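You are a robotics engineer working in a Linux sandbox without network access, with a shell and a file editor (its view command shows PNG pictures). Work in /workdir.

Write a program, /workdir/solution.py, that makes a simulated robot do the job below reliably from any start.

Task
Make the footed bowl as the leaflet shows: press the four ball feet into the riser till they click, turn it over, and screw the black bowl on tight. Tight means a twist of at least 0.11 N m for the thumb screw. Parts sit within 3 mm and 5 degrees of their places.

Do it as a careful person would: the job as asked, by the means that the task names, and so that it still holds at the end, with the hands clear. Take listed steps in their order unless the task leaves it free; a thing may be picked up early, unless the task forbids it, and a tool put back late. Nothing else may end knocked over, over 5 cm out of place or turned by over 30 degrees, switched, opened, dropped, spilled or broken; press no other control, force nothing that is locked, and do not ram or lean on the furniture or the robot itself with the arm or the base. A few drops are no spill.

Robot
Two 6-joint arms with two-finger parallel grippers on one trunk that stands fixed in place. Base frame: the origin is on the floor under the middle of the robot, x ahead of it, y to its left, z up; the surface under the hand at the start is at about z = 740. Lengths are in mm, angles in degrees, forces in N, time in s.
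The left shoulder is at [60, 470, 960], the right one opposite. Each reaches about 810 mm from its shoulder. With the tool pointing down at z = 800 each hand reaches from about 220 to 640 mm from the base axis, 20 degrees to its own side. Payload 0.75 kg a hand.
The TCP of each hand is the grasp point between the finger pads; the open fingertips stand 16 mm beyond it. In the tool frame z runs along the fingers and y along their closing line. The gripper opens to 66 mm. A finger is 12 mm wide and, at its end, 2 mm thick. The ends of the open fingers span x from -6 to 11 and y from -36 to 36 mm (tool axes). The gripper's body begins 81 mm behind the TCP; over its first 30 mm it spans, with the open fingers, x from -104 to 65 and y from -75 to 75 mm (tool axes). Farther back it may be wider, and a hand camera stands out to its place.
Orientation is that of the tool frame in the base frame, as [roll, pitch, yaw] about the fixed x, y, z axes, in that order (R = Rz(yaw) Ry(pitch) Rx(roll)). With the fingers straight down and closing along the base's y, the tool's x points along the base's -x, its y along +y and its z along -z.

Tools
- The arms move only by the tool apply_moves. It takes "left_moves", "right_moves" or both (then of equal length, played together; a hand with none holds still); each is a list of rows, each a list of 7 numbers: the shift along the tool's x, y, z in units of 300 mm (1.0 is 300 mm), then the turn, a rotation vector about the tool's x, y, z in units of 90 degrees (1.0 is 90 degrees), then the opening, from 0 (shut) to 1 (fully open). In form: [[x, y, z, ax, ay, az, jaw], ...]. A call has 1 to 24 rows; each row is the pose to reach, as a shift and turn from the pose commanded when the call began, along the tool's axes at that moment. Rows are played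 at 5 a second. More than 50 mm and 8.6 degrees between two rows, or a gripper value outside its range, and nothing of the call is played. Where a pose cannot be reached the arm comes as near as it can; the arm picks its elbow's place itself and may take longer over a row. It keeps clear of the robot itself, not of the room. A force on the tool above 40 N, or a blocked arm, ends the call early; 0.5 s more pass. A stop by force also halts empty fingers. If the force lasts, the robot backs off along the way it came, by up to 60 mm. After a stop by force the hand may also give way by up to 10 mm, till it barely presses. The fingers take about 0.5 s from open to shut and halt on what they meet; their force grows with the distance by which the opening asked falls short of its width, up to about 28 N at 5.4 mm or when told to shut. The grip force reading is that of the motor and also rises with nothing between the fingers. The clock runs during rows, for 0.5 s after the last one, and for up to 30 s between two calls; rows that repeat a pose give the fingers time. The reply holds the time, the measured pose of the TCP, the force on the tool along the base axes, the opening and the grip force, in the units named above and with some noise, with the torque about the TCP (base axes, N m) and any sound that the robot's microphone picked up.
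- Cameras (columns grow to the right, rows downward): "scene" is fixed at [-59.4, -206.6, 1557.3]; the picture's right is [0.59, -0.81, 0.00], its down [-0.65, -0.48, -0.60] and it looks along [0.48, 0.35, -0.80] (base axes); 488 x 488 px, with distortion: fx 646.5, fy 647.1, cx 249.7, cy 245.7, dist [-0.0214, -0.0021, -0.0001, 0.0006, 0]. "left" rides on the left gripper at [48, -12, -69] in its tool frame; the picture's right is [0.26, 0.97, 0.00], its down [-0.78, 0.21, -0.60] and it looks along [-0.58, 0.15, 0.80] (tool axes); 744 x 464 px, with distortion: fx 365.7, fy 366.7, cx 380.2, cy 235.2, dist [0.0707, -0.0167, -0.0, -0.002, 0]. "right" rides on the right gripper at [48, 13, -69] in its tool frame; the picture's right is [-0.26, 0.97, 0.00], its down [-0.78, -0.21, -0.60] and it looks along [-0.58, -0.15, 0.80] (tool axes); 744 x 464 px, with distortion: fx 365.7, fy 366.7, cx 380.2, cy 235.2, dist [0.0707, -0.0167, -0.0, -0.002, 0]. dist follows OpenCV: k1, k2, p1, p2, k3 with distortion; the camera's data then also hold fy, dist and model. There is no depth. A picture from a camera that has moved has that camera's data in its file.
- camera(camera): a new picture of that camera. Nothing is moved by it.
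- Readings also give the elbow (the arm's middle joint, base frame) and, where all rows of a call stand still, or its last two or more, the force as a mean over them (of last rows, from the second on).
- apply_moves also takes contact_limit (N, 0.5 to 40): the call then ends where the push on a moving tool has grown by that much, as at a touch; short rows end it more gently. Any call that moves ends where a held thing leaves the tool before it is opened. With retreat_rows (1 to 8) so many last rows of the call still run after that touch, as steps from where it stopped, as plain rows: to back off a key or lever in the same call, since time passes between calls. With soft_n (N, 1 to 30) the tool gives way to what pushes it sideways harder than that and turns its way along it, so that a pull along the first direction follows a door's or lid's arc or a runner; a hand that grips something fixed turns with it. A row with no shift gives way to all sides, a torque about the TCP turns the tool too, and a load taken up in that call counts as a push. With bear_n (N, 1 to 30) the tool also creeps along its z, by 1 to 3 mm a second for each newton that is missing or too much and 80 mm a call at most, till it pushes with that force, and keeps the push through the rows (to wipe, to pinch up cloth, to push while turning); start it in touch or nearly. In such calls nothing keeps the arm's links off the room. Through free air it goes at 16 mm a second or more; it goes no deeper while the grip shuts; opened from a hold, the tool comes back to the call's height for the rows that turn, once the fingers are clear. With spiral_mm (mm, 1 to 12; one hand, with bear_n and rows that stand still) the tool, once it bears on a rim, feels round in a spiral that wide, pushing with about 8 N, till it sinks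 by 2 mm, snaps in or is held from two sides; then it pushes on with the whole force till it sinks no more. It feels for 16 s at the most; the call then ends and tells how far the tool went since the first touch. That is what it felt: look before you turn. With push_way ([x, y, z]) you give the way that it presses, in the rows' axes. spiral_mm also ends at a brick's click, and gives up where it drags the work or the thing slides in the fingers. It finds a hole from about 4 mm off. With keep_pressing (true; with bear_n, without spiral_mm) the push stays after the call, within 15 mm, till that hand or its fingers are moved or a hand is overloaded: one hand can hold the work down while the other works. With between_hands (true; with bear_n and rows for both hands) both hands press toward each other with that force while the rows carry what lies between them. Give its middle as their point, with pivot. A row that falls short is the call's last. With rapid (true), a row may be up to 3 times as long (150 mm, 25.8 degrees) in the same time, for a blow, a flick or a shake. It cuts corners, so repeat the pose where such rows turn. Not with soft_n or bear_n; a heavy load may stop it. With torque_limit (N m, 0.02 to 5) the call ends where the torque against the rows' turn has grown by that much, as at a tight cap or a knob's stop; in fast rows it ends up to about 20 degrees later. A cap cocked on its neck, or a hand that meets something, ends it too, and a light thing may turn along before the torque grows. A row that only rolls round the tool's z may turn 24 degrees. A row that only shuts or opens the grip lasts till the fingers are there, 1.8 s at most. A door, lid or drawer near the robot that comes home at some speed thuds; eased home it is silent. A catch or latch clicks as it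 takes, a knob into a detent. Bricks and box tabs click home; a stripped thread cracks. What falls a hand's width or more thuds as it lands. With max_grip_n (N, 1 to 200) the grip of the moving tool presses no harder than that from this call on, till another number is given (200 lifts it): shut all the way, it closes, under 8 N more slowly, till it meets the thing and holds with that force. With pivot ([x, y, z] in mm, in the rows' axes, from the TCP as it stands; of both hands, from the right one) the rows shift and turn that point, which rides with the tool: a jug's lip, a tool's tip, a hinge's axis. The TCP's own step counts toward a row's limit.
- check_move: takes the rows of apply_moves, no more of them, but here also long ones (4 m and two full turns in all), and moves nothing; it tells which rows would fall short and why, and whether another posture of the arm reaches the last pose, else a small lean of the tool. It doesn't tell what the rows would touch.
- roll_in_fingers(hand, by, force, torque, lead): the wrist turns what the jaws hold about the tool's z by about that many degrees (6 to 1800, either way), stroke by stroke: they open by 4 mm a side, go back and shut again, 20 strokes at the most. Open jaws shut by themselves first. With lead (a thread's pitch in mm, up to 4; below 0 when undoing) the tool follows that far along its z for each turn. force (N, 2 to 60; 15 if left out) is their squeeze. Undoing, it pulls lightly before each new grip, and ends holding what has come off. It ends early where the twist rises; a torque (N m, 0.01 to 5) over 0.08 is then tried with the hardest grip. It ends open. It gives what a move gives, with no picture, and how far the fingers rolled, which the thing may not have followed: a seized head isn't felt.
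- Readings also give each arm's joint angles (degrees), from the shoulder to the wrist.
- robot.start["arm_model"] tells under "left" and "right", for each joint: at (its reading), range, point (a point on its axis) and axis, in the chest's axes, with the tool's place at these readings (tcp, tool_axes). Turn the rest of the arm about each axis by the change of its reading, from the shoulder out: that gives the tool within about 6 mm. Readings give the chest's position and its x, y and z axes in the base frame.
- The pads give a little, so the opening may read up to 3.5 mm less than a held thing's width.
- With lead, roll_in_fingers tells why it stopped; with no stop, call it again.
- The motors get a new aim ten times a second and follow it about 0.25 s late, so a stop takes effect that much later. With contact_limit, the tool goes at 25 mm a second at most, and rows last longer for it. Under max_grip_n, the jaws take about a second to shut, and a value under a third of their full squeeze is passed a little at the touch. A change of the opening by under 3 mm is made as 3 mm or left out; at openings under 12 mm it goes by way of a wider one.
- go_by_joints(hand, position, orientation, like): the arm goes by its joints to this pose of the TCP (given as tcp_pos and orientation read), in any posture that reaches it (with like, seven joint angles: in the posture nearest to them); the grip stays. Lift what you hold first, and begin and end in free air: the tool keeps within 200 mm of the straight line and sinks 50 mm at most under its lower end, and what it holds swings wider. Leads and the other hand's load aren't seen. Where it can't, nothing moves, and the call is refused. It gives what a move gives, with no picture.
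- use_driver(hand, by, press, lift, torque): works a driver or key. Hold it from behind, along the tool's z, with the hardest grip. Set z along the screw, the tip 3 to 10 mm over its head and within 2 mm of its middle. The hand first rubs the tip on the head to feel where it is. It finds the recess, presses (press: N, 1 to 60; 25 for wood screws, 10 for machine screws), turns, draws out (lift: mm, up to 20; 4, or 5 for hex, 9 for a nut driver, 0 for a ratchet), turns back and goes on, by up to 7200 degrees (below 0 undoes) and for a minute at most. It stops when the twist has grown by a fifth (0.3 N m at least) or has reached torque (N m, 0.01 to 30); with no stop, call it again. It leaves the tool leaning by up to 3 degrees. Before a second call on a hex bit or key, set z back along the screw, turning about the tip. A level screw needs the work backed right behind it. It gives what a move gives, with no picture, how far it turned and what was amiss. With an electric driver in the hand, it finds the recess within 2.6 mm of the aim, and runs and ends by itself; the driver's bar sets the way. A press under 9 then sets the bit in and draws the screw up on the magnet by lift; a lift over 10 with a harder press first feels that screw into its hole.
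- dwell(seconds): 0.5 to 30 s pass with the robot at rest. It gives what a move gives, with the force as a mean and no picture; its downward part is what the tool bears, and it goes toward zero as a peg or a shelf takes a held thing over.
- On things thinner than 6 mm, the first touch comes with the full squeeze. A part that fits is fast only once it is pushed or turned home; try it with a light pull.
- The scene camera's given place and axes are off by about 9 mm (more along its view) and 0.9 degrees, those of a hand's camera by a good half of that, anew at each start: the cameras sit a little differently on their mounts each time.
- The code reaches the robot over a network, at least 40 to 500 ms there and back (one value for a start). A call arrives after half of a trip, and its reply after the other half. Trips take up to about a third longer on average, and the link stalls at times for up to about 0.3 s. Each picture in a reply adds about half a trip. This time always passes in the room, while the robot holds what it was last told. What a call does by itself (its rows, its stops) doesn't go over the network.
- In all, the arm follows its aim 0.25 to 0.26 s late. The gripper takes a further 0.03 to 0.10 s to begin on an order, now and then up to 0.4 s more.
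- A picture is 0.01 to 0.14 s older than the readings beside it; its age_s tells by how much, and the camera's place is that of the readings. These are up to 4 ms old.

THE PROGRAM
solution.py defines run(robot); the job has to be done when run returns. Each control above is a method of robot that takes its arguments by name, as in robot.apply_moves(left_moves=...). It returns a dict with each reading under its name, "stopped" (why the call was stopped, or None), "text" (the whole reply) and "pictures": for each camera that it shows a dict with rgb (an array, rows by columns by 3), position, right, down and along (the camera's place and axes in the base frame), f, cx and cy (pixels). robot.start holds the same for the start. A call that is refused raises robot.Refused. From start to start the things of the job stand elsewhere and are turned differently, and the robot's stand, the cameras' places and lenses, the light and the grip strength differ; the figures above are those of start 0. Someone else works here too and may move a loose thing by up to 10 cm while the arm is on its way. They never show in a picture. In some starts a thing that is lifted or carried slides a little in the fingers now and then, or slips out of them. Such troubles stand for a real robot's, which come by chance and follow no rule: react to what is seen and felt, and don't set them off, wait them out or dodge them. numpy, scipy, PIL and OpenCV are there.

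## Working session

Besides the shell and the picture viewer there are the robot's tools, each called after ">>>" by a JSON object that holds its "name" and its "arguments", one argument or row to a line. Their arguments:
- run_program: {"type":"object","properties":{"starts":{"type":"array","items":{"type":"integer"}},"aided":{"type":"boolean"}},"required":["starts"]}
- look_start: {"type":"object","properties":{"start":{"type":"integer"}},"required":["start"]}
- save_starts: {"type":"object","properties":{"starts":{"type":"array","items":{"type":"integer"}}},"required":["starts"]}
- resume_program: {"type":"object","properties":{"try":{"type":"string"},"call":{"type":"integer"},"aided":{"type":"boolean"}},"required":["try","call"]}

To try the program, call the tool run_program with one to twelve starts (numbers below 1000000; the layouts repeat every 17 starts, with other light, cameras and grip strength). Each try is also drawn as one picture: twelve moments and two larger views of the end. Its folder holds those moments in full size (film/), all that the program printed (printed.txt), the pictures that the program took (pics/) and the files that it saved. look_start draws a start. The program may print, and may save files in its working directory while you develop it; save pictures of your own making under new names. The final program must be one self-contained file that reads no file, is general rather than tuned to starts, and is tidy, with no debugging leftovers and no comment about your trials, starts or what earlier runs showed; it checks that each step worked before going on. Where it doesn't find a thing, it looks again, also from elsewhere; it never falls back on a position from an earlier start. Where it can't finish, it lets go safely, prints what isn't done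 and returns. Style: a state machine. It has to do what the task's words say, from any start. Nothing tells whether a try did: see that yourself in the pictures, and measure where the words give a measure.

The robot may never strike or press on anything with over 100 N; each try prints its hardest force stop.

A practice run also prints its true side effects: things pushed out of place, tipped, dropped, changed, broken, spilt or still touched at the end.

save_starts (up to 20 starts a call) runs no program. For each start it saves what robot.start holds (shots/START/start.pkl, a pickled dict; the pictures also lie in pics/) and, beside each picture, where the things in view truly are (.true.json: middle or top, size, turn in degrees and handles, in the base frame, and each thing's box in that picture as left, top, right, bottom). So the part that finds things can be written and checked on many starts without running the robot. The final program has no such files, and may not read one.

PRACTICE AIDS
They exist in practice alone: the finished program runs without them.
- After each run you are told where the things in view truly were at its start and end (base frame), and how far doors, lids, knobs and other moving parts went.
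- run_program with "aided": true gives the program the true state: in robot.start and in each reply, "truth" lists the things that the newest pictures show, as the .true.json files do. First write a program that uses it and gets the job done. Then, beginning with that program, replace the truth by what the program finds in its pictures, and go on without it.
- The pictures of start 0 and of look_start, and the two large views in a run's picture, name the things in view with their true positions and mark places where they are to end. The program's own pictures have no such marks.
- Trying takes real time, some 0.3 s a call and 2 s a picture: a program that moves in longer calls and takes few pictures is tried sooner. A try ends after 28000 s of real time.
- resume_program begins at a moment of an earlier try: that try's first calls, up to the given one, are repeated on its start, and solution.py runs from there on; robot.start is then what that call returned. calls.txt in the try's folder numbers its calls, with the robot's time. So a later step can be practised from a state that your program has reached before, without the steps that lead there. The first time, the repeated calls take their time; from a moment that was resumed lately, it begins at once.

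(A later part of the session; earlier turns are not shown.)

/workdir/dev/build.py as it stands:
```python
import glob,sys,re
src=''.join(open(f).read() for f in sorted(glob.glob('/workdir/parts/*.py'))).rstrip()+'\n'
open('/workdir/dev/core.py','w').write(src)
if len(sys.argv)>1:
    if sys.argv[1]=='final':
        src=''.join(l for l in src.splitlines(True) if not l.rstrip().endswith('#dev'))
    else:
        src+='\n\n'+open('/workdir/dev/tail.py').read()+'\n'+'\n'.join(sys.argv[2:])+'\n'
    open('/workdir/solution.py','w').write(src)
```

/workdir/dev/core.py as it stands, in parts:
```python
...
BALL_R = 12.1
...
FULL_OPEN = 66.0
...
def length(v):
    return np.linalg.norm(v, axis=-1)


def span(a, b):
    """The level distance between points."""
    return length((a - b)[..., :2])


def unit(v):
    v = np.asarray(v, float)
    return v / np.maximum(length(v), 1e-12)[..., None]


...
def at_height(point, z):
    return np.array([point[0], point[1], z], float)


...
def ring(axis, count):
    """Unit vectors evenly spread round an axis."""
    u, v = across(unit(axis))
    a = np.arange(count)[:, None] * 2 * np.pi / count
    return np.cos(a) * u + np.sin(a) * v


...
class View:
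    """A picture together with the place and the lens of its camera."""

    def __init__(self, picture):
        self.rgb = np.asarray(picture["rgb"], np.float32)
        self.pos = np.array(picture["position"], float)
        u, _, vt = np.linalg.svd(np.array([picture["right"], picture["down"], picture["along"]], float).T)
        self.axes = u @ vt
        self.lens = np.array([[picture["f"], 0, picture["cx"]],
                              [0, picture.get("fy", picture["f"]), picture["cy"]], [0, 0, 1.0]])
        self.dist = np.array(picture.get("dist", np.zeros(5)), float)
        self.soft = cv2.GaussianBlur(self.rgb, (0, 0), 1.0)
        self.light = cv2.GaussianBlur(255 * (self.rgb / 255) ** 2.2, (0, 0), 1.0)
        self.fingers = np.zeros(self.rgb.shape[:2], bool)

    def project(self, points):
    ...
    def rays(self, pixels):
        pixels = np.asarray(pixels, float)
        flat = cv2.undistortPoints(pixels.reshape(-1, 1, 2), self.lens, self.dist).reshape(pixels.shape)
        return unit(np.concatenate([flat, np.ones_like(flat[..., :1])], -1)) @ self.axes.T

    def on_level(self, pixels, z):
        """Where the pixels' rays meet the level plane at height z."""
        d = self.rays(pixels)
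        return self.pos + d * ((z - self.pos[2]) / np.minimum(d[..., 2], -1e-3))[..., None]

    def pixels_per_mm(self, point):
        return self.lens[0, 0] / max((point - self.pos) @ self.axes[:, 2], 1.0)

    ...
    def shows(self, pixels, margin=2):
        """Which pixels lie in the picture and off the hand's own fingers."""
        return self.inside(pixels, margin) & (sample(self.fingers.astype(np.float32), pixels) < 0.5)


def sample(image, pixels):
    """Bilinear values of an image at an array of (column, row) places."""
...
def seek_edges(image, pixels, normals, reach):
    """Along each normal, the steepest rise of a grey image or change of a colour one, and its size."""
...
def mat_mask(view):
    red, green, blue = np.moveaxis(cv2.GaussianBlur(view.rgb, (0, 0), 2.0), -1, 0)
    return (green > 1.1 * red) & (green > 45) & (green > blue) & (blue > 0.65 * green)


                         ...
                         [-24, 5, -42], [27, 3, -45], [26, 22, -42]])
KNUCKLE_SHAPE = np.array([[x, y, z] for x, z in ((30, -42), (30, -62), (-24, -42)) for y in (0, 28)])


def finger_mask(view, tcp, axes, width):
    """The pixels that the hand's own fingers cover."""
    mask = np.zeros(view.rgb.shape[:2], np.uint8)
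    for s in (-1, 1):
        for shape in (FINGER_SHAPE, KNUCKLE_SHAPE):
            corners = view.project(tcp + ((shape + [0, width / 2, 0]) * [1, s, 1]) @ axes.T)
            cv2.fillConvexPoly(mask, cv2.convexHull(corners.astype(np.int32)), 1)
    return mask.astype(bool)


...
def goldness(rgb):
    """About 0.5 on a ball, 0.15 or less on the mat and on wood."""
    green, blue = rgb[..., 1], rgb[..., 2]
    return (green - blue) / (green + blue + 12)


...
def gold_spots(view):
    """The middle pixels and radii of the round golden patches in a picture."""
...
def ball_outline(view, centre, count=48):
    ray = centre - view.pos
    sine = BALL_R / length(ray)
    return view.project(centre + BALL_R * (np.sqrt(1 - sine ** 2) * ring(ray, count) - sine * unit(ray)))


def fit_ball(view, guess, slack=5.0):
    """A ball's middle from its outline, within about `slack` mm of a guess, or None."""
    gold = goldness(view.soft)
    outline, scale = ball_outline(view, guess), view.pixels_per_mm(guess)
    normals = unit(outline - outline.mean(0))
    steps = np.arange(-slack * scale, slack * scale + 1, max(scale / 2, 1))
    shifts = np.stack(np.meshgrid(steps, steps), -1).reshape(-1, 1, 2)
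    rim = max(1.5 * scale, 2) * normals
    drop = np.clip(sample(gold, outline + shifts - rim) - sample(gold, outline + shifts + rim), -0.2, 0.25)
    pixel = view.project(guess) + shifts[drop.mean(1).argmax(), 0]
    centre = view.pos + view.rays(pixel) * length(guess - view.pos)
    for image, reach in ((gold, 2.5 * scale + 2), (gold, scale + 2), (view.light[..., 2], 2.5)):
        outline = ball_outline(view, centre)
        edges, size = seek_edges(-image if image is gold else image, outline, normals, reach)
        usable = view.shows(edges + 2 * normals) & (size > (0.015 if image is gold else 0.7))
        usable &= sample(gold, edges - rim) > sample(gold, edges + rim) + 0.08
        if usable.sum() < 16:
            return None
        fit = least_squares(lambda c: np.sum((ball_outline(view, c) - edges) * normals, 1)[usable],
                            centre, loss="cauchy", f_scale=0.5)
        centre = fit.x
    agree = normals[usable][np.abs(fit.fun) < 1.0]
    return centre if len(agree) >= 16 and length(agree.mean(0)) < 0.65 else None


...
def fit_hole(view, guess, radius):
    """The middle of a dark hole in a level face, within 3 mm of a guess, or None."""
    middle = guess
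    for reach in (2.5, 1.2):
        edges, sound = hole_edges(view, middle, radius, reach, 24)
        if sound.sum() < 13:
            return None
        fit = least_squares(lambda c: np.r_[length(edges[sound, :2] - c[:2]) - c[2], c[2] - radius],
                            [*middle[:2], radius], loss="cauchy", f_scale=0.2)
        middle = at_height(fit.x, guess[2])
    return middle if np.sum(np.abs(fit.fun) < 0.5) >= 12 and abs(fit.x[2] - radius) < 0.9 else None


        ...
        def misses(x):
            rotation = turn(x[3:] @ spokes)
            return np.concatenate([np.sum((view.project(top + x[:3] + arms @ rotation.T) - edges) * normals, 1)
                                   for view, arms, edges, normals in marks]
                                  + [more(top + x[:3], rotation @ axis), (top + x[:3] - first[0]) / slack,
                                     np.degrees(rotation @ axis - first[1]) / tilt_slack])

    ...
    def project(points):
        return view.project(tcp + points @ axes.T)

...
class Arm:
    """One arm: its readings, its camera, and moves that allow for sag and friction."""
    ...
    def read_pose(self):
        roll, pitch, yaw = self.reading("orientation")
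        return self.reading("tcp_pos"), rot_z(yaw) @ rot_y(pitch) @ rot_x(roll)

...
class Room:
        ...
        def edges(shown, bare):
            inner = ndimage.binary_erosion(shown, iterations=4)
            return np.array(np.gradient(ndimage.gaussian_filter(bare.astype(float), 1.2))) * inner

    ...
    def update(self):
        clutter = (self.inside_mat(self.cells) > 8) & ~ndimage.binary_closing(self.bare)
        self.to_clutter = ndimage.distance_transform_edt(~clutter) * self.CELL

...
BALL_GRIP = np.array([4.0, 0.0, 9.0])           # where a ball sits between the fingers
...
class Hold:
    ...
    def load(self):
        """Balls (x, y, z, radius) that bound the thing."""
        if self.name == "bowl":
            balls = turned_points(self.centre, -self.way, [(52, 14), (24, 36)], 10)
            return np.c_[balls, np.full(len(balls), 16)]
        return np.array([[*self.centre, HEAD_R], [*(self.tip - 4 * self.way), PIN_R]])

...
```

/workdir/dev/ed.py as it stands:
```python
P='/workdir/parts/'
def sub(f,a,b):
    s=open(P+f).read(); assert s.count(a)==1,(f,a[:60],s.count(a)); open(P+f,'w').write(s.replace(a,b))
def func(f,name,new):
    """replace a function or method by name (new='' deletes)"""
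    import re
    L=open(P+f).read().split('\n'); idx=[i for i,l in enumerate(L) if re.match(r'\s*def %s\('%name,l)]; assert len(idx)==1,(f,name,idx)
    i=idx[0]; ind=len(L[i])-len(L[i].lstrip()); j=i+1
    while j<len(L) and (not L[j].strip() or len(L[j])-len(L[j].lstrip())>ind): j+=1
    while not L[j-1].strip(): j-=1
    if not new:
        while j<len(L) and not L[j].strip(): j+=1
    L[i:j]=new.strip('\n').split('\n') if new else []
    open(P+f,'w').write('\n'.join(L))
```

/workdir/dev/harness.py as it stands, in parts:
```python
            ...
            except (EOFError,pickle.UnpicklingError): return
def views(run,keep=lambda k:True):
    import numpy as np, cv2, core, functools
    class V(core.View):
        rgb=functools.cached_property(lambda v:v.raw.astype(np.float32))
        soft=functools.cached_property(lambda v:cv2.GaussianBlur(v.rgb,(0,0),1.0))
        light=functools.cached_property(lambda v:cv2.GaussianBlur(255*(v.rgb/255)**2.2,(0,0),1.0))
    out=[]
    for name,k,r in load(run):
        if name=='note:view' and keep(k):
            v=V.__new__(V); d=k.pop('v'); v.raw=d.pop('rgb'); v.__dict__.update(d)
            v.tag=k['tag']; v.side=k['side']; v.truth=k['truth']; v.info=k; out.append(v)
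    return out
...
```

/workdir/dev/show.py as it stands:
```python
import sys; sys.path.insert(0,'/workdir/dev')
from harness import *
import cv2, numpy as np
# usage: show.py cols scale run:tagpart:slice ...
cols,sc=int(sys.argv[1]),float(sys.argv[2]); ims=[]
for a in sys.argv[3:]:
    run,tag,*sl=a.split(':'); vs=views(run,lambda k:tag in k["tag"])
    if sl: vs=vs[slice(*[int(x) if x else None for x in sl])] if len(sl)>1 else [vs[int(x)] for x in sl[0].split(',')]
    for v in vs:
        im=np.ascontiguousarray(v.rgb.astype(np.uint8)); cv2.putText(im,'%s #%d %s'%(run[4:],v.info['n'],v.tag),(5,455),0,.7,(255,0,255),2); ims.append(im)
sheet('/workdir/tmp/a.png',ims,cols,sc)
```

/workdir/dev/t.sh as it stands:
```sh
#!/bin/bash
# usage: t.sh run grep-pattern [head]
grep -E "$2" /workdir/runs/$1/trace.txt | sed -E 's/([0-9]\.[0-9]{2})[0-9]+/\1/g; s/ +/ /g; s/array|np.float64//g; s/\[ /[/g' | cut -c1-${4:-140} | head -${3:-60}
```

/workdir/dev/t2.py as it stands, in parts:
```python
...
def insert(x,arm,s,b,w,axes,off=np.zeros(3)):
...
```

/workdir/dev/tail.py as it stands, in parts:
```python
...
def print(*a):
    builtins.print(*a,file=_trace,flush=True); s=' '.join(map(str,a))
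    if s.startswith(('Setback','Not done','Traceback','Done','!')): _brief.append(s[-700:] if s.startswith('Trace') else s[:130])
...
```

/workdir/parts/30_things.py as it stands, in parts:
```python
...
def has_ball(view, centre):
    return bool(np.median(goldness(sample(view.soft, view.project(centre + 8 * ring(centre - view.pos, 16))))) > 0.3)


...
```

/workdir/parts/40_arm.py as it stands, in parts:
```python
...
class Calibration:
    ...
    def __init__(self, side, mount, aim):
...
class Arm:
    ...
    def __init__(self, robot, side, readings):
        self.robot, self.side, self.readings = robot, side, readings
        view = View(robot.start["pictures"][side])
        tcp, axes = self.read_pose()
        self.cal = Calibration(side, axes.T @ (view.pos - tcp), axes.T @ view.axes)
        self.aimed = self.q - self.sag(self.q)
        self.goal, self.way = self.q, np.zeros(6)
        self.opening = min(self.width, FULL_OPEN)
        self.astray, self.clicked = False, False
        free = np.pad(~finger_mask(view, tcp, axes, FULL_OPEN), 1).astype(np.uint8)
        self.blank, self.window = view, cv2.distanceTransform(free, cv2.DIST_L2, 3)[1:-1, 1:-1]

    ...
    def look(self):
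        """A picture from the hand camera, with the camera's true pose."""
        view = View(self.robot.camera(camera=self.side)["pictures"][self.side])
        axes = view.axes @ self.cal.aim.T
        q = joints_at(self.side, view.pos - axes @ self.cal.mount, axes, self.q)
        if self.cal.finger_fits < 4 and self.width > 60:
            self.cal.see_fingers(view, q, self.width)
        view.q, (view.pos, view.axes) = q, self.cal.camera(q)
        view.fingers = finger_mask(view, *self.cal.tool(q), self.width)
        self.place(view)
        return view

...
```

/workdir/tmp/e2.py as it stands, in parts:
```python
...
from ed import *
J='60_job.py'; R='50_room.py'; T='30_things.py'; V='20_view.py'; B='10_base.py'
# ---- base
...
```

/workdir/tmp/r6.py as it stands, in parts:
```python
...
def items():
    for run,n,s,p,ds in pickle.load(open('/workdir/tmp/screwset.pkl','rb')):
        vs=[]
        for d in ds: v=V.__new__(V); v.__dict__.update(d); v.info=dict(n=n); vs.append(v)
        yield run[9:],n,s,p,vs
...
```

View /workdir/tmp/a.png

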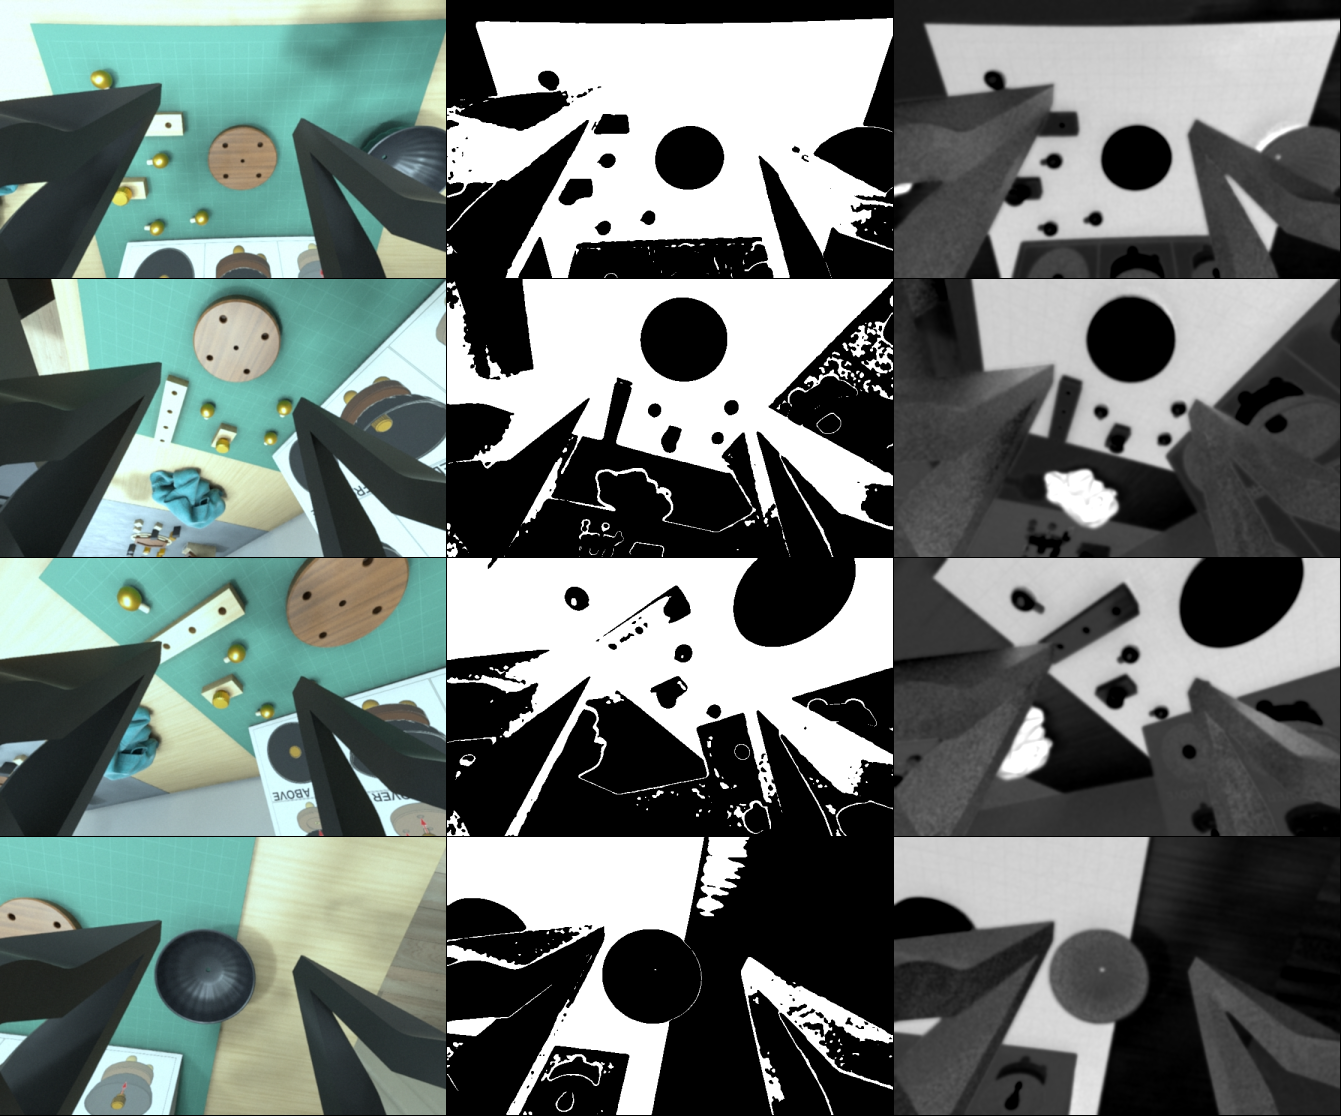

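```bash
cd /workdir; cat > tmp/q4.py <<'E'
import sys,glob,os,pickle; sys.path.insert(0,'dev')
from harness import *
import cv2, numpy as np, core
from core import *
np.set_printoptions(precision=2,suppress=True,linewidth=200)
rows=[]
for run in sorted(glob.glob('runs/034_*')+glob.glob('runs/044_*')):
    run=os.path.basename(run); st=next(load(run))[2]
    class R: start=st
    vs=views(run,lambda k:k['n']<50 and k['tag'].startswith('sweep'))
    for side in ('left','right'):
        a=Arm(R,side,dict(st)); v=a.blank; tcp,axes=a.read_pose()
        m=ndimage.binary_erosion(finger_mask(v,tcp,axes,FULL_OPEN),iterations=8)
        L=np.log(v.soft[m]+0.5); f=np.median(L-L[:,1:2],0)[[0,2]]; br=np.median(v.soft[m][:,1])
        M=[];F=[]
        for w in vs:
            if w.side!=side: continue
            X=np.log(w.soft+0.5); X=X-X[...,1:2]; mm=mat_mask(w)&~w.fingers&(-X[...,0]>-f[0]+0.2)
            if mm.sum()>20000: M.append(np.median(X[mm],0)[[0,2]])
            F.append(np.median(X[ndimage.binary_erosion(w.fingers,iterations=8)],0)[[0,2]])
        rows.append([*f,*np.median(M,0),*np.median(F,0),br])
rows=np.array(rows); print('mean',rows.mean(0)); print('std',rows.std(0)); print('min',rows.min(0)); print('max',rows.max(0))
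d=rows[:,2:4]-rows[:,:2]; print('mat - start fingers',d.mean(0),d.std(0),d.min(0),d.max(0))
d=rows[:,2:4]-rows[:,4:6]; print('mat - sweep fingers',d.mean(0),d.std(0),d.min(0),d.max(0))
for k in (0,1): print(np.polyfit(rows[:,k],rows[:,2+k],1))
E
python3 tmp/q4.py
```

```text
mean [ 0.01 -0.1  -0.38 -0.13  0.02 -0.09 42.89]
std [0.05 0.04 0.04 0.03 0.05 0.04 6.29]
min [-0.17 -0.21 -0.53 -0.2  -0.17 -0.2  30.41]
max [ 0.1  -0.01 -0.31 -0.06  0.1  -0.   57.03]
mat - start fingers [-0.39 -0.03] [0.02 0.02] [-0.41 -0.07] [-0.36  0.02]
mat - sweep fingers [-0.39 -0.04] [0.01 0.02] [-0.41 -0.07] [-0.36 -0.  ]
[ 0.77 -0.39]
[ 0.68 -0.06]
```

```bash
cd /workdir; dev/t.sh 044_start51 'Setback|in hand|socket|^foot' 14 150; echo; grep -n -B14 -A12 Setback runs/044_start45/trace.txt | sed -E 's/ +/ /g' | cut -c1-150; grep -c crossed runs/044_*/trace.txt | tr '\n' ' '; grep -h REFUSED runs/044_*/printed.txt | head -3; grep -h crossed runs/044_*/trace.txt | head -4
```

```text
foot [282.6 101.1 761.1] tilt 83 heading 117 left fit lean 26 gap 9.6 cost 3.2
 in hand [3.4 -0.2 10.5] [4.3 -0.5 8.8] alpha 59.2 side -0.8 score 2.6
 socket [417.3 67.3 767. ] gap 20.0 cost 0.3
foot [306. 40.7 761.1] tilt 82 heading 78 left carry lean 0 gap 15.3 cost 0.2
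foot [278.2 51.4 761.1] tilt 81 heading -105 left fit lean 40 gap 11.9 cost -0.4
 in hand [4.4 -0.1 8.5] [5.5 -0.5 6.6] alpha 40.5 side -0.5 score 2.4
 socket [362.7 65.7 767. ] gap 22.9 cost 0.3
 in hand [4.4 -0.1 8.5] [5.4 -0.4 6.7] alpha 40.4 side -1.0 score 1.4
foot [508.4 141.4 761.1] tilt 83 heading -81 left fit lean 30 gap 12.6 cost 1.2
 in hand [6.1 -0.1 9.3] [6.9 -0.4 7.8] alpha 51.0 side -0.2 score 2.5
 socket None gap 28.2 cost 0.2
Setback in fit_foot: the socket is not where it was
foot [399. 199.2 761.1] tilt 88 heading 2 left fit lean 36 gap 11.8 cost 1.1
 in hand [5.3 -0. 9. ] [6.2 -0.3 7.3] alpha 44.3 side 2.1 score 2.5

112- in hand [ 2.7 63.5 19.1] [ 9.5 -16.3 54.1] foot [11. 49.3 66.3] 3.2
113--- CHECK_BOWL #409 t753
114-bowl [343.7 85.1 837.5] [ 0.9 3.8 57.2] 98.68421052631578
115- [343.7 85.1 837.5] [ 1. 3.8 57.2] 2 False
116--- TAKE_BOWL #414 t764
117-bowl [343.6 85.2 837.3] [ 0.6 4.1 57.1] 97.5
118- [343.6 85.2 837.3] [ 0.6 4.2 57.1] 2 False
119- grasp cost 0.1 [ 0.2 0.2 -1. ] [ 5. 65.4 12.8]
120- again [339. 83.7 839.7] 75.0
121--- SET_BOWL #426 t788
122- riser [343.1 86.7 790.1] was [347.6 86.4 790.1]
123- in hand [ 8.3 62. 26. ] [ 6.7 -17.3 54.2] foot [14.1 46.9 73.3] 2.1
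124- in hand [ 8. 62.6 26.8] [ 6.5 -16.7 54.4] foot [13.7 48. 74.3] 2.1
125- in hand [ 8.1 62.8 27.1] [ 6.3 -16.7 54.5] foot [13.6 48.2 74.6] 2.1
126:Setback in set_bowl: a pose is out of the arm's reach
127--- RECOVER #437 t806
128--- SURVEY #445 t821
129-left 6 views 6 on grid 4 unseen 1 9
130-right 4 views 4 on grid 4 unseen 0 15
131-bowl [340. 90. 837.1] 0.9931083673404323
132-gold [ 478. -118.3 780. ]
133--- CHECK_BOWL #466 t860
134-bowl [343.8 86.3 837.1] [ 0.3 2.7 57.2] 96.83544303797468
135- [343.7 86.3 837.1] [ 0.2 2.9 57.2] 2 False
136--- TAKE_BOWL #472 t878
137-bowl [343.5 86.5 836.9] [-0.2 3.2 57.2] 98.125
138- [343.4 86.5 836.8] [-0.2 3.5 57.2] 2 False
runs/044_start43/trace.txt:20 runs/044_start45/trace.txt:2 runs/044_start47/trace.txt:2 runs/044_start49/trace.txt:6 runs/044_start50/trace.txt:2 runs/044_start51/trace.txt:2 runs/044_start52/trace.txt:2 runs/044_start53/trace.txt:6 runs/044_start54/trace.txt:0 runs/044_start55/trace.txt:4    crossed [ 54.2  28.1 100.4 -85.2  18.  -89.1] [ 54.2  28.1 100.4 -85.2 -18.  -89.1] [ 54.   28.3 100.6 -84.2 -17.8 -89.9]
   crossed [ 44.4  31.3  91.3 -82.1 -18.   24.3] [ 44.4  31.3  91.3 -82.1  18.   24.3] [ 44.3  31.1  91.4 -83.8  17.8  26.5]
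   crossed [  59.8   37.3   80.4  -70.2   18.  -100. ] [  59.8   37.3   80.4  -70.2  -18.  -100. ] [  59.7   37.2   80.4  -69.2  -17.8 -100.6]
   crossed [ 41.5   9.7 121.8 -34.  -18.  -10. ] [ 41.5   9.7 121.8 -34.   18.  -10. ] [ 41.5   9.4 122.1 -34.3  17.6  -9.7]
```

```bash
cd /workdir; for r in runs/034_* runs/044_*; do echo -n "${r:9}: "; grep -A2 -E '^-- CHECK_BOWL' $r/trace.txt | grep -E '^     ' | sed -E 's/ +/ /g; s/.*\] (\[.*\]).*/\1/' | tr '\n' ' '; echo; done; sed -n '96,112p;139,175p' runs/044_start45/trace.txt | sed -E 's/ +/ /g' | cut -c1-130; python3 dev/show.py 3 0.7 '044_start51:fit_foot:1,2,3'
```

```text
start15: 
start16: [ 0.1 0.2 57.3] [-0.1 0.3 57.3] 
start18: [ 0.3 -0.4 57.3] 
start19: 
start21: 
start24: [ 0.2 -0.1 57.3] [-0.2 -0.2 57.3] [ 0.1 -0.6 57.3] [ 0.2 -0.5 57.3] [-0.1 -0.3 57.3] 
start25: [ 4.4 0.5 57.1] [ 0.2 3.5 57.2] [-0.5 -0.1 57.3] 
start27: [-0.2 0.2 57.3] 
start31: [ 0.5 -0.3 57.3] 
start39: [ 0.4 0. 57.3] [ 0.4 -0.3 57.3] [ 0.3 -0.1 57.3] [ 0.8 -0.3 57.3] [ 0.3 -0.1 57.3] 
start43: 
start45: [ 1. 3.8 57.2] [ 0.2 2.9 57.2] [ 0.3 -0.4 57.3] 
start47: [-0. 0.2 57.3] 
start49: 
start50: [ 0.2 0.1 57.3] 
start51: [-0.1 -0.5 57.3] 
start52: [ 0.2 -0.4 57.3] 
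start53: [-0.3 0.5 57.3] 
start54: [ 0.1 0. 57.3] 
start55: [-0.3 -0.3 57.3] 
 pushed 30 True [ 4.4 -2.1 15.7] [396.4 101.9 777.7]
-- CHECK_RISER #362 t649
riser [423. 76.8 767. ] 47.5 [ True True True True] True []
-- TURN_OVER #364 t654
 tip onto [343. 76.8 754. ] -135 cost 1.5 ball [397.4 48.7 778. ] lean 25
-- CHECK_TOP #380 t698
top [352.4 88.5 790.1] [352.7 88.3 790.1]
-- TAKE_BOWL #382 t702
bowl [445.7 356.9 794.1] [ 0.3 18. 54.4] 100.0
 [445.7 356.9 794.1] [ 0.2 18. 54.4] 2 False
 grasp cost 0.2 [ 0. -0. -1.] [ 5. 65.4 12.8]
 again [445. 357. 795.4] 100.0
-- SET_BOWL #394 t727
 riser [352. 88.8 790.1] was [352.4 88.5 790.1]
 in hand [ 3.8 61.7 15. ] [ 9.7 -17.3 53.8] foot [12.3 46.6 61.9] 3.2
 in hand [ 3.1 63.3 18.1] [ 9.3 -16.7 54. ] foot [11.2 48.7 65.2] 3.2
 in hand [ 2.7 63.5 19.1] [ 9.5 -16.3 54.1] foot [11. 49.3 66.3] 3.2
 grasp cost 0.1 [ 0.2 0.2 -1. ] [ 5. 65.4 12.8]
 again [343.6 87. 837.5] 100.0
-- SET_BOWL #485 t902
 riser [342.5 86.3 790.1] was [340. 90. 790.1]
 in hand [ 6.9 62. 15.9] [ 9.7 -17.1 53.8] foot [15.4 47.1 62.9] 2.1
 in hand [ 6.5 62.9 17.5] [ 9.3 -16.7 54. ] foot [14.7 48.3 64.6] 2.1
 in hand [ 6.3 63. 17.7] [ 9.3 -16.7 54. ] foot [14.4 48.4 64.8] 2.1
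-- CHECK_BOWL #500 t929
bowl [342.5 80.1 835.7] [ 0.5 -0.6 57.3] 94.375
 [342.5 80.2 835.7] [ 0.3 -0.4 57.3] 2 False
-- TAKE_SCREW #505 t940
 screw [ 480.2 -117.5 785.4] (np.float64(0.75), True)
screw right cost 3.4 [0.4 0. 0.9]
 head [ 480.2 -117.4 786.8] (np.float64(0.881578947368421), True)
 head [ 480.1 -117.6 786.8] (np.float64(0.9659090909090909), True)
-- SET_SCREW #521 t976
 rim [342.2 80.4 836.3] 80.76923076923077
 in hand [ 2.7 -0.9 6.6] [22.9 0.3 52.5] [13.4 -0.7 31.4] (np.float64(1.0), True)
 hole [342.1 80. 791.1]
 in hand [ 2.7 -0.9 5.9] [24.7 1. 51.7] [14.3 -0.4 30.2] (np.float64(0.9367088607594937), True)
 in after 0 [ 1.8 0.6 -6.4]
 [ 1.7 1.1 -6.5]
 [ 1.3 2.1 -6.9]
 [ 1.3 1.9 -7.1]
 [ 1.3 0.6 -7.5]
 [ 1.3 0.7 -7.5]
 [ 1. 1.7 -7.6]
-- TIGHTEN #545 t1010
 head [339.6 82.8 816.2] (np.float64(1.0), True)
 head [339.8 82.6 817.3] (np.float64(1.0), True)
 stroke 270.0 idle 0.023 0.08 0.01 0.03 0.01 0.02 0.06 [-4.9 1.6 14.3] 24.4
 head [339.1 87.3 816.8] (np.float64(0.95), True)
 stroke 270.0 idle 0.023 0.06 0.01 0.01 0.05 0.02 0.05 [ 0.5 1.1 11.5] 24.2
 head [339.3 86. 816.2] (np.float64(0.9625), True)
 stroke 270.0 idle 0.023 0.03 -0.03 0.04 0.05 0.01 0.02 [-0.5 3.2 11.3] 24.2
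 head [338.2 84.8 815.3] (np.float64(0.925), True)
 stroke 270.0 idle 0.023 0.05 -0.01 0.01 0.02 0.06 0.05 [0.5 0.7 8.4] 24.2
```

View /workdir/tmp/a.png

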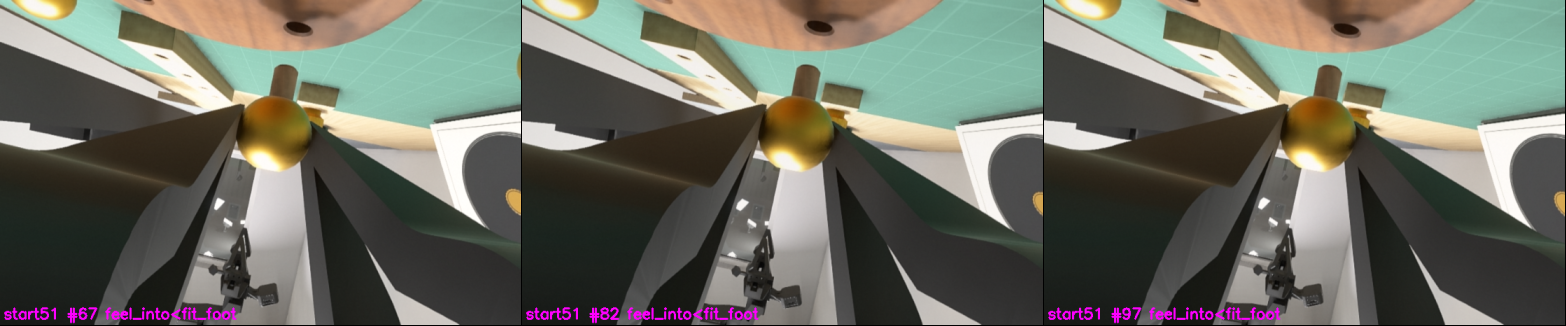

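```bash
cd /workdir; python3 dev/show.py 3 0.7 '044_start51:fit_foot<attempt:0,1,2'; for r in runs/044_*; do echo -n "${r:9}: "; grep -E 'in after|not in|alpha|^-- FIT' $r/trace.txt | sed -E 's/ +/ /g; s/.*alpha ([0-9]+).*/a\1/; s/ in after ([0-9]).*/IN\1/; s/ not in.*/x/; s/^-- FIT.*/|/' | tr '\n' ' '; echo; done
```

```text
start43: a36 | a35 IN0 a37 | a38 IN0 a57 | a37 | a36 IN0 
start45: a40 | a40 IN0 a38 | a38 IN0 a40 | a40 IN2 a39 | a40 IN2 IN0 
start47: a48 | a49 IN0 a42 | a41 IN1 a52 | IN1 a38 | a38 IN0 IN0 
start49: a40 | IN0 a41 | a41 IN3 a39 | IN1 a38 | 
start50: a44 | a43 IN0 a35 | a35 IN0 a39 | x IN2 a40 | IN1 IN0 
start51: a59 | x x IN1 a40 | a40 IN0 a51 | a44 | IN2 a35 | a33 IN0 IN0 
start52: a46 | a45 IN0 a44 | a42 IN1 a36 | a35 IN0 a45 a40 | a40 IN1 IN1 
start53: a40 | IN0 a34 | a34 IN4 a40 | a40 x a40 IN1 a54 | x x IN0 IN0 
start54: a41 | a38 IN1 a36 | a36 IN0 a35 | a34 x a24 IN0 a81 a35 | a33 IN0 IN0 
start55: a33 | a31 IN0 a41 | IN0 a36 | a35 IN1 a35 | IN0 IN1 
```

View /workdir/tmp/a.png

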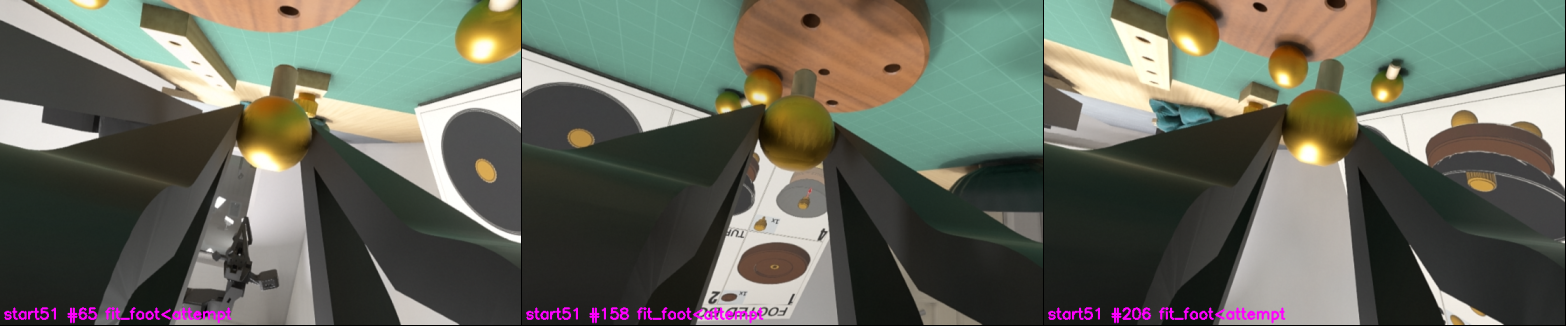

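```bash
cd /workdir; cp dev/core.py dev/core_old.py; python3 - <<'E'
import sys; sys.path.insert(0,'dev')
from ed import *
sub('20_view.py','''    def __init__(self, picture):
        self.rgb = np.asarray(picture["rgb"], np.float32)
''','''    def __init__(self, picture, balance=1.0):
        self.rgb = np.minimum(np.multiply(picture["rgb"], balance), 255).astype(np.float32)
''')
sub('20_view.py','''    return (green > 1.1 * red) & (green > 45) & (green > blue) & (blue > 0.65 * green)
''','''    return (green > 1.15 * red) & (green > 45) & (green > 0.98 * blue) & (blue > 0.65 * green)
''')
sub('20_view.py','''def finger_mask(view''','''def white_balance(view, fingers):
    """The gains that take a camera's colour cast out, going by the grey of its own fingers."""
    colours = np.log(view.soft[ndimage.binary_erosion(fingers, iterations=8)] + 0.5)
    cast = np.median(colours - colours[:, 1:2], 0) - FINGER_TINT
    return np.exp(0.85 * (cast.mean() - cast))


def finger_mask(view''')
sub('20_view.py','''for y in (0, 28)])
''','''for y in (0, 28)])
FINGER_TINT = np.array([0.01, 0.0, -0.1])       # the logarithms of their red, green and blue over their green
''')
sub('40_arm.py','''        free = np.pad(~finger_mask(view, tcp, axes, FULL_OPEN), 1).astype(np.uint8)
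''','''        fingers = finger_mask(view, tcp, axes, FULL_OPEN)
        self.balance = white_balance(view, fingers)
        free = np.pad(~fingers, 1).astype(np.uint8)
''')
sub('40_arm.py','''["pictures"][self.side])
        axes = view.axes''','''["pictures"][self.side], self.balance)
        axes = view.axes''')
sub('30_things.py','''        fit = least_squares(lambda c: np.sum((ball_outline(view, c) - edges) * normals, 1)[usable],
                            centre, loss="cauchy", f_scale=0.5)
        centre = fit.x
''','''        fit = least_squares(lambda s: np.sum((ball_outline(view, centre + s) - edges) * normals, 1)[usable],
                            np.zeros(3), loss="cauchy", f_scale=0.5)
        centre = centre + fit.x
''')
sub('32_riser.py','''        fit = least_squares(lambda c: np.r_[length(edges[sound, :2] - c[:2]) - c[2], c[2] - radius],
                            [*middle[:2], radius], loss="cauchy", f_scale=0.2)
        middle = at_height(fit.x, guess[2])
    return middle if np.sum(np.abs(fit.fun) < 0.5) >= 12 and abs(fit.x[2] - radius) < 0.9 else None
''','''        fit = least_squares(lambda s: np.r_[span(edges[sound], middle + s) - radius - s[2], s[2]],
                            np.zeros(3), loss="cauchy", f_scale=0.2)
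        middle = at_height(middle + fit.x, guess[2])
    return middle if np.sum(np.abs(fit.fun) < 0.5) >= 12 and abs(fit.x[2]) < 0.9 else None
''')
s=open('dev/harness.py').read()
s=s.replace('''    out=[]
    for name,k,r in load(run):
        if name=='note:view' and keep(k):
''','''    out=[]; gains={}
    for name,k,r in load(run):
        if name=='start' and balance and int(run[:3])<=44:
            class R: start=r
            try: gains={s:core.Arm(R,s,dict(r)).balance for s in ('left','right')}
            except Exception: pass
        if name=='note:view' and keep(k):
''').replace("def views(run,keep=lambda k:True):","def views(run,keep=lambda k:True,balance=True):").replace("lambda v:v.raw.astype(np.float32))","lambda v:np.minimum(v.raw*v.gain,255).astype(np.float32))").replace("v.tag=k['tag'];","v.gain=gains.get(k['side'],1.0); v.tag=k['tag'];")
open('dev/harness.py','w').write(s)
E
python3 dev/build.py
cat > tmp/q5.py <<'E'
import sys,glob,os,pickle; sys.path.insert(0,'dev')
from harness import *
import numpy as np, core, core_old as old
from core import *
# collect ball sightings
cases=[]
for run in sorted(glob.glob('runs/034_*')+glob.glob('runs/044_*')):
    run=os.path.basename(run)
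    for v in views(run,lambda k:k['tag'] in('pick_up<take_foot','take_foot<attempt','feel_into<fit_foot','turn_over<attempt')):
        tcp,axes=v.tool
        if v.info['width']<30: g=tcp+axes@BALL_GRIP; kind='held:'+v.tag[:4]
        else:
            z=778 if v.tag.startswith('turn') else 761.1
            sp=[v.on_level(p,z) for p,_ in gold_spots(v)]
            off=[(p-tcp)@axes-BALL_GRIP for p in sp]; sp=[(length(o[:2]),p) for o,p in zip(off,sp) if length(o[:2])<16]
            if not sp: continue
            g=min(sp,key=lambda o:o[0])[1]; kind='lying'
        d={k:x for k,x in v.__dict__.items() if k in('raw','gain','pos','axes','lens','dist','fingers')}
        d['fingers']=np.packbits(d['fingers']); import cv2; d['raw']=cv2.imencode('.png',d['raw'])[1]
        cases.append((run,v.info['n'],kind,g,d))
pickle.dump(cases,open('tmp/balls.pkl','wb')); print(len(cases))
E
python3 tmp/q5.py
cat > tmp/q6.py <<'E'
import sys,pickle,collections; sys.path.insert(0,'dev')
import numpy as np, cv2, core, core_old as old
from core import *
def mk(d,bal=True):
    v=View.__new__(View); v.__dict__.update(d); raw=cv2.imdecode(d['raw'],1)
    v.rgb=np.minimum(raw*(d['gain'] if bal else 1.0),255).astype(np.float32); v.soft=cv2.GaussianBlur(v.rgb,(0,0),1.0); v.light=cv2.GaussianBlur(255*(v.rgb/255)**2.2,(0,0),1.0)
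    v.fingers=np.unpackbits(d['fingers'])[:464*744].reshape(464,744).astype(bool); return v
cases=pickle.load(open('tmp/balls.pkl','rb'))
def evaluate(f,ref=None,bal=True):
    out=[]; 
    for run,n,kind,g,d in cases:
        v=mk(d,bal); c=f(v,g); out.append(None if c is None else (unit(c-v.pos)*length(g-v.pos),length(c-v.pos)-length(g-v.pos)))
    for kind in sorted({c[2] for c in cases}):
        I=[i for i,c in enumerate(cases) if c[2]==kind]; s='%s n %d fail %d'%(kind,len(I),sum(out[i] is None for i in I))
        s+=' range %s'%np.percentile([out[i][1] for i in I if out[i]],[2,50,98]).round(1)
        if ref: s+=' diff %s'%np.percentile([length(out[i][0]-ref[i][0]) for i in I if out[i] and ref[i]],[50,95,100]).round(2)
        print(s)
    return out
if __name__=='__main__':
    ref=evaluate(old.fit_ball,bal=False); pickle.dump(ref,open('tmp/ballref.pkl','wb')); print(); evaluate(fit_ball,ref)
E
python3 tmp/q6.py
```

```text
734
held:feel n 147 fail 30 range [-4.3 -2.8  1.4]
held:pick n 158 fail 27 range [-3.3 -0.9  1.9]
held:take n 89 fail 1 range [-3.8 -2.2  0.9]
lying n 340 fail 9 range [-4.2 -1.9 11.1]

held:feel n 147 fail 31 range [-4.3 -2.8  0.8] diff [0.   0.02 0.07]
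held:pick n 158 fail 27 range [-3.3 -0.9  1.9] diff [0.   0.01 0.1 ]
held:take n 89 fail 1 range [-3.8 -2.2  0.9] diff [0.   0.   0.02]
lying n 340 fail 9 range [-4.2 -1.9 11.1] diff [0.   0.01 0.11]
```

```bash
cd /workdir; cat > tmp/q7.py <<'E'
import sys; sys.path.insert(0,'tmp')
from q6 import *
def robust_fit(misses, count, scale):
    x=np.zeros(count)
    for s in scale*np.array([4,2,1,1,1,1]):
        r=misses(x); j=np.stack([(misses(x+d)-r)/1e-3 for d in 1e-3*np.eye(count)],1); w=1/(1+(r/s)**2)
        x=x-np.linalg.solve(j.T@(j*w[:,None])+1e-6*np.eye(count),j.T@(w*r))
    return x,misses(x)
def make(stages,tol,prior=None,opt='irls'):
  def f(view, guess, slack=5.0):
    gold = goldness(view.soft)
    outline, scale = ball_outline(view, guess), view.pixels_per_mm(guess)
    normals = unit(outline - outline.mean(0))
    steps = np.arange(-slack * scale, slack * scale + 1, max(scale / 2, 1))
    shifts = np.stack(np.meshgrid(steps, steps), -1).reshape(-1, 1, 2)
    rim = max(1.5 * scale, 2) * normals
    drop = np.clip(sample(gold, outline + shifts - rim) - sample(gold, outline + shifts + rim), -0.2, 0.25)
    pixel = view.project(guess) + shifts[drop.mean(1).argmax(), 0]
    centre = view.pos + view.rays(pixel) * length(guess - view.pos)
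    for kind,a,b in stages:
        image={'g':-gold,'b':view.light[...,2],'c':view.light}[kind]; reach=a*scale+b
        outline = ball_outline(view, centre)
        edges, size = seek_edges(image, outline, normals, reach)
        usable = view.shows(edges + 2 * normals) & (size > (0.015 if kind=='g' else 0.7))
        usable &= sample(gold, edges - rim) > sample(gold, edges + rim) + 0.08
        if usable.sum() < 16: return None
        m=lambda s: np.sum((ball_outline(view, centre + s) - edges) * normals, 1)[usable]
        if opt=='irls': x,r=robust_fit(m,3,max(0.5,reach/8))
        else: fit=least_squares(m,np.zeros(3),loss='soft_l1',f_scale=0.5); x,r=fit.x,fit.fun
        centre = centre + x
    agree = normals[usable][np.abs(r) < tol(scale)]
    return centre if len(agree) >= 16 and length(agree.mean(0)) < 0.65 else None
  return f
ref=pickle.load(open('tmp/ballref.pkl','rb'))
S=[('g',2.5,2),('g',1,2),('b',0,2.5)]
for name,f in (('irls',make(S,lambda s:1.0)),('irls tol',make(S,lambda s:max(1.0,0.35*s))),('4 stage',make([('g',2.5,2),('g',1,2),('b',1,1.5),('b',0,2.5)],lambda s:max(1.0,0.35*s))),('gold only',make([('g',2.5,2),('g',1,2)],lambda s:max(1.0,0.4*s)))):
    print(name); out=evaluate(f,ref); print([ (c[0][9:],c[1]) for c,o in zip(cases,out) if o is None][:14])
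E
python3 tmp/q7.py
```

```text
irls
held:feel n 147 fail 27 range [-4.3 -2.8  0.9] diff [0.01 0.09 0.27]
held:pick n 158 fail 27 range [-3.2 -1.   1.8] diff [0.01 0.07 0.28]
held:take n 89 fail 0 range [-3.8 -2.2  0.8] diff [0.   0.04 0.14]
lying n 340 fail 9 range [-4.2 -1.9 11. ] diff [0.   0.05 0.32]
[('16', 443), ('16', 503), ('16', 702), ('18', 71), ('18', 86), ('18', 125), ('18', 186), ('18', 228), ('18', 307), ('18', 422), ('18', 467), ('19', 59), ('21', 104), ('21', 110)]
irls tol
held:feel n 147 fail 23 range [-4.3 -2.8  0.9] diff [0.01 0.09 0.27]
held:pick n 158 fail 17 range [-3.2 -0.9  2.1] diff [0.01 0.08 0.28]
held:take n 89 fail 0 range [-3.8 -2.2  0.8] diff [0.   0.04 0.14]
lying n 340 fail 9 range [-4.2 -1.9 11. ] diff [0.   0.05 0.32]
[('16', 503), ('16', 702), ('18', 71), ('18', 86), ('18', 125), ('18', 186), ('18', 228), ('19', 59), ('21', 110), ('21', 214), ('21', 242), ('24', 154), ('24', 535), ('25', 421)]
4 stage
held:feel n 147 fail 7 range [-5.8 -2.8  0.5] diff [0.02 0.28 0.49]
held:pick n 158 fail 14 range [-3.3 -1.   2.3] diff [0.02 0.27 0.52]
held:take n 89 fail 0 range [-3.8 -2.2  0.8] diff [0.01 0.06 0.2 ]
lying n 340 fail 9 range [-5.  -2.1 11. ] diff [0.01 0.09 0.38]
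[('16', 503), ('16', 702), ('18', 125), ('18', 186), ('18', 228), ('21', 214), ('24', 154), ('31', 63), ('43', 119), ('43', 349), ('43', 388), ('43', 427), ('43', 468), ('43', 507)]
gold only
held:feel n 147 fail 4 range [-2.7 -0.1  3. ] diff [0.08 0.32 0.42]
held:pick n 158 fail 2 range [-1.7  0.3  3. ] diff [0.16 0.31 0.47]
held:take n 89 fail 0 range [-1.7  0.2  3. ] diff [0.07 0.26 0.39]
lying n 340 fail 7 range [-1.8  1.8 13.9] diff [0.1  0.31 0.66]
[('16', 503), ('21', 214), ('43', 119), ('43', 349), ('43', 388), ('43', 427), ('43', 507), ('43', 586), ('43', 625), ('50', 60), ('50', 220), ('50', 235), ('50', 309)]
```

```bash
cd /workdir; python3 - <<'E'
import sys; sys.path.insert(0,'dev')
from ed import *
func('30_things.py','ball_outline','''
def ball_outline(view, centre, count=48):
    ray, sine = unit(centre - view.pos), BALL_R / length(centre - view.pos)
    spokes = unit(np.cross(ray, ring(view.axes[:, 2], count)))
    return view.project(centre + BALL_R * (np.sqrt(1 - sine ** 2) * spokes - sine * ray))
''')
func('30_things.py','fit_ball','''
def fit_ball(view, guess, slack=5.0):
    """A ball's middle from its outline, within about `slack` mm of a guess, or None."""
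    gold = goldness(view.soft)
    outline, scale = ball_outline(view, guess), view.pixels_per_mm(guess)
    normals = unit(outline - outline.mean(0))
    steps = np.arange(-slack * scale, slack * scale + 1, max(scale / 2, 1))
    shifts = np.stack(np.meshgrid(steps, steps), -1).reshape(-1, 1, 2)
    rim = max(1.5 * scale, 2) * normals
    drop = np.clip(sample(gold, outline + shifts - rim) - sample(gold, outline + shifts + rim), -0.2, 0.25)
    pixel = view.project(guess) + shifts[drop.mean(1).argmax(), 0]
    centre, best = view.pos + view.rays(pixel) * length(guess - view.pos), None
    for image, reach, least in ((-gold, 2.5 * scale + 2, 0.015), (-gold, scale + 2, 0.015), (view.light[..., 2], 2.5, 0.7)):
        edges, size = seek_edges(image, ball_outline(view, centre), normals, reach)
        usable = view.shows(edges + 2 * normals) & (size > least)
        usable &= sample(gold, edges - rim) > sample(gold, edges + rim) + 0.08
        if usable.sum() < 16:
            break
        fit = least_squares(lambda s: np.sum((ball_outline(view, centre + s) - edges) * normals, 1)[usable],
                            np.zeros(3), loss="cauchy", f_scale=0.5)
        centre = centre + fit.x
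        agree = normals[usable][np.abs(fit.fun) < max(0.3 * scale, 1.0)]
        if len(agree) >= 16 and length(agree.mean(0)) < 0.65:
            best = centre
    return best
''')
E
python3 dev/build.py; cat > tmp/q8.py <<'E'
import sys; sys.path.insert(0,'tmp')
from q6 import *
ref=pickle.load(open('tmp/ballref.pkl','rb'))
out=evaluate(fit_ball,ref); print([ (c[0][9:],c[1]) for c,o in zip(cases,out) if o is None][:14])
# false alarms: ask for a ball 45 mm beside the true one
n=0
for run,k,kind,g,d in cases[::3]:
    if kind=='lying':
        v=mk(d)
        for off in ([45,0,0],[0,-45,0]):
            p=g+off
            if v.shows(v.project(p),30) and not has_ball(v,p): n+=1; c=fit_ball(v,p); c is not None and print('false',run,k,c-p)
print(n)
E
python3 tmp/q8.py
```

```text
held:feel n 147 fail 4 range [-4.2 -2.7  2.4] diff [0.02 0.1  0.94]
held:pick n 158 fail 1 range [-3.3 -0.7  2.2] diff [0.02 0.11 0.37]
held:take n 89 fail 0 range [-3.8 -2.2  0.8] diff [0.01 0.05 0.23]
lying n 340 fail 0 range [-8.  -2.1 11.1] diff [0.02 0.06 0.22]
[('21', 214), ('50', 220), ('50', 235), ('51', 67), ('51', 82)]
false 034_start24 562 [6.8658003  0.90044302 2.94870344]
false 044_start51 355 [6.66502872 2.559605   3.13954325]
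127
```

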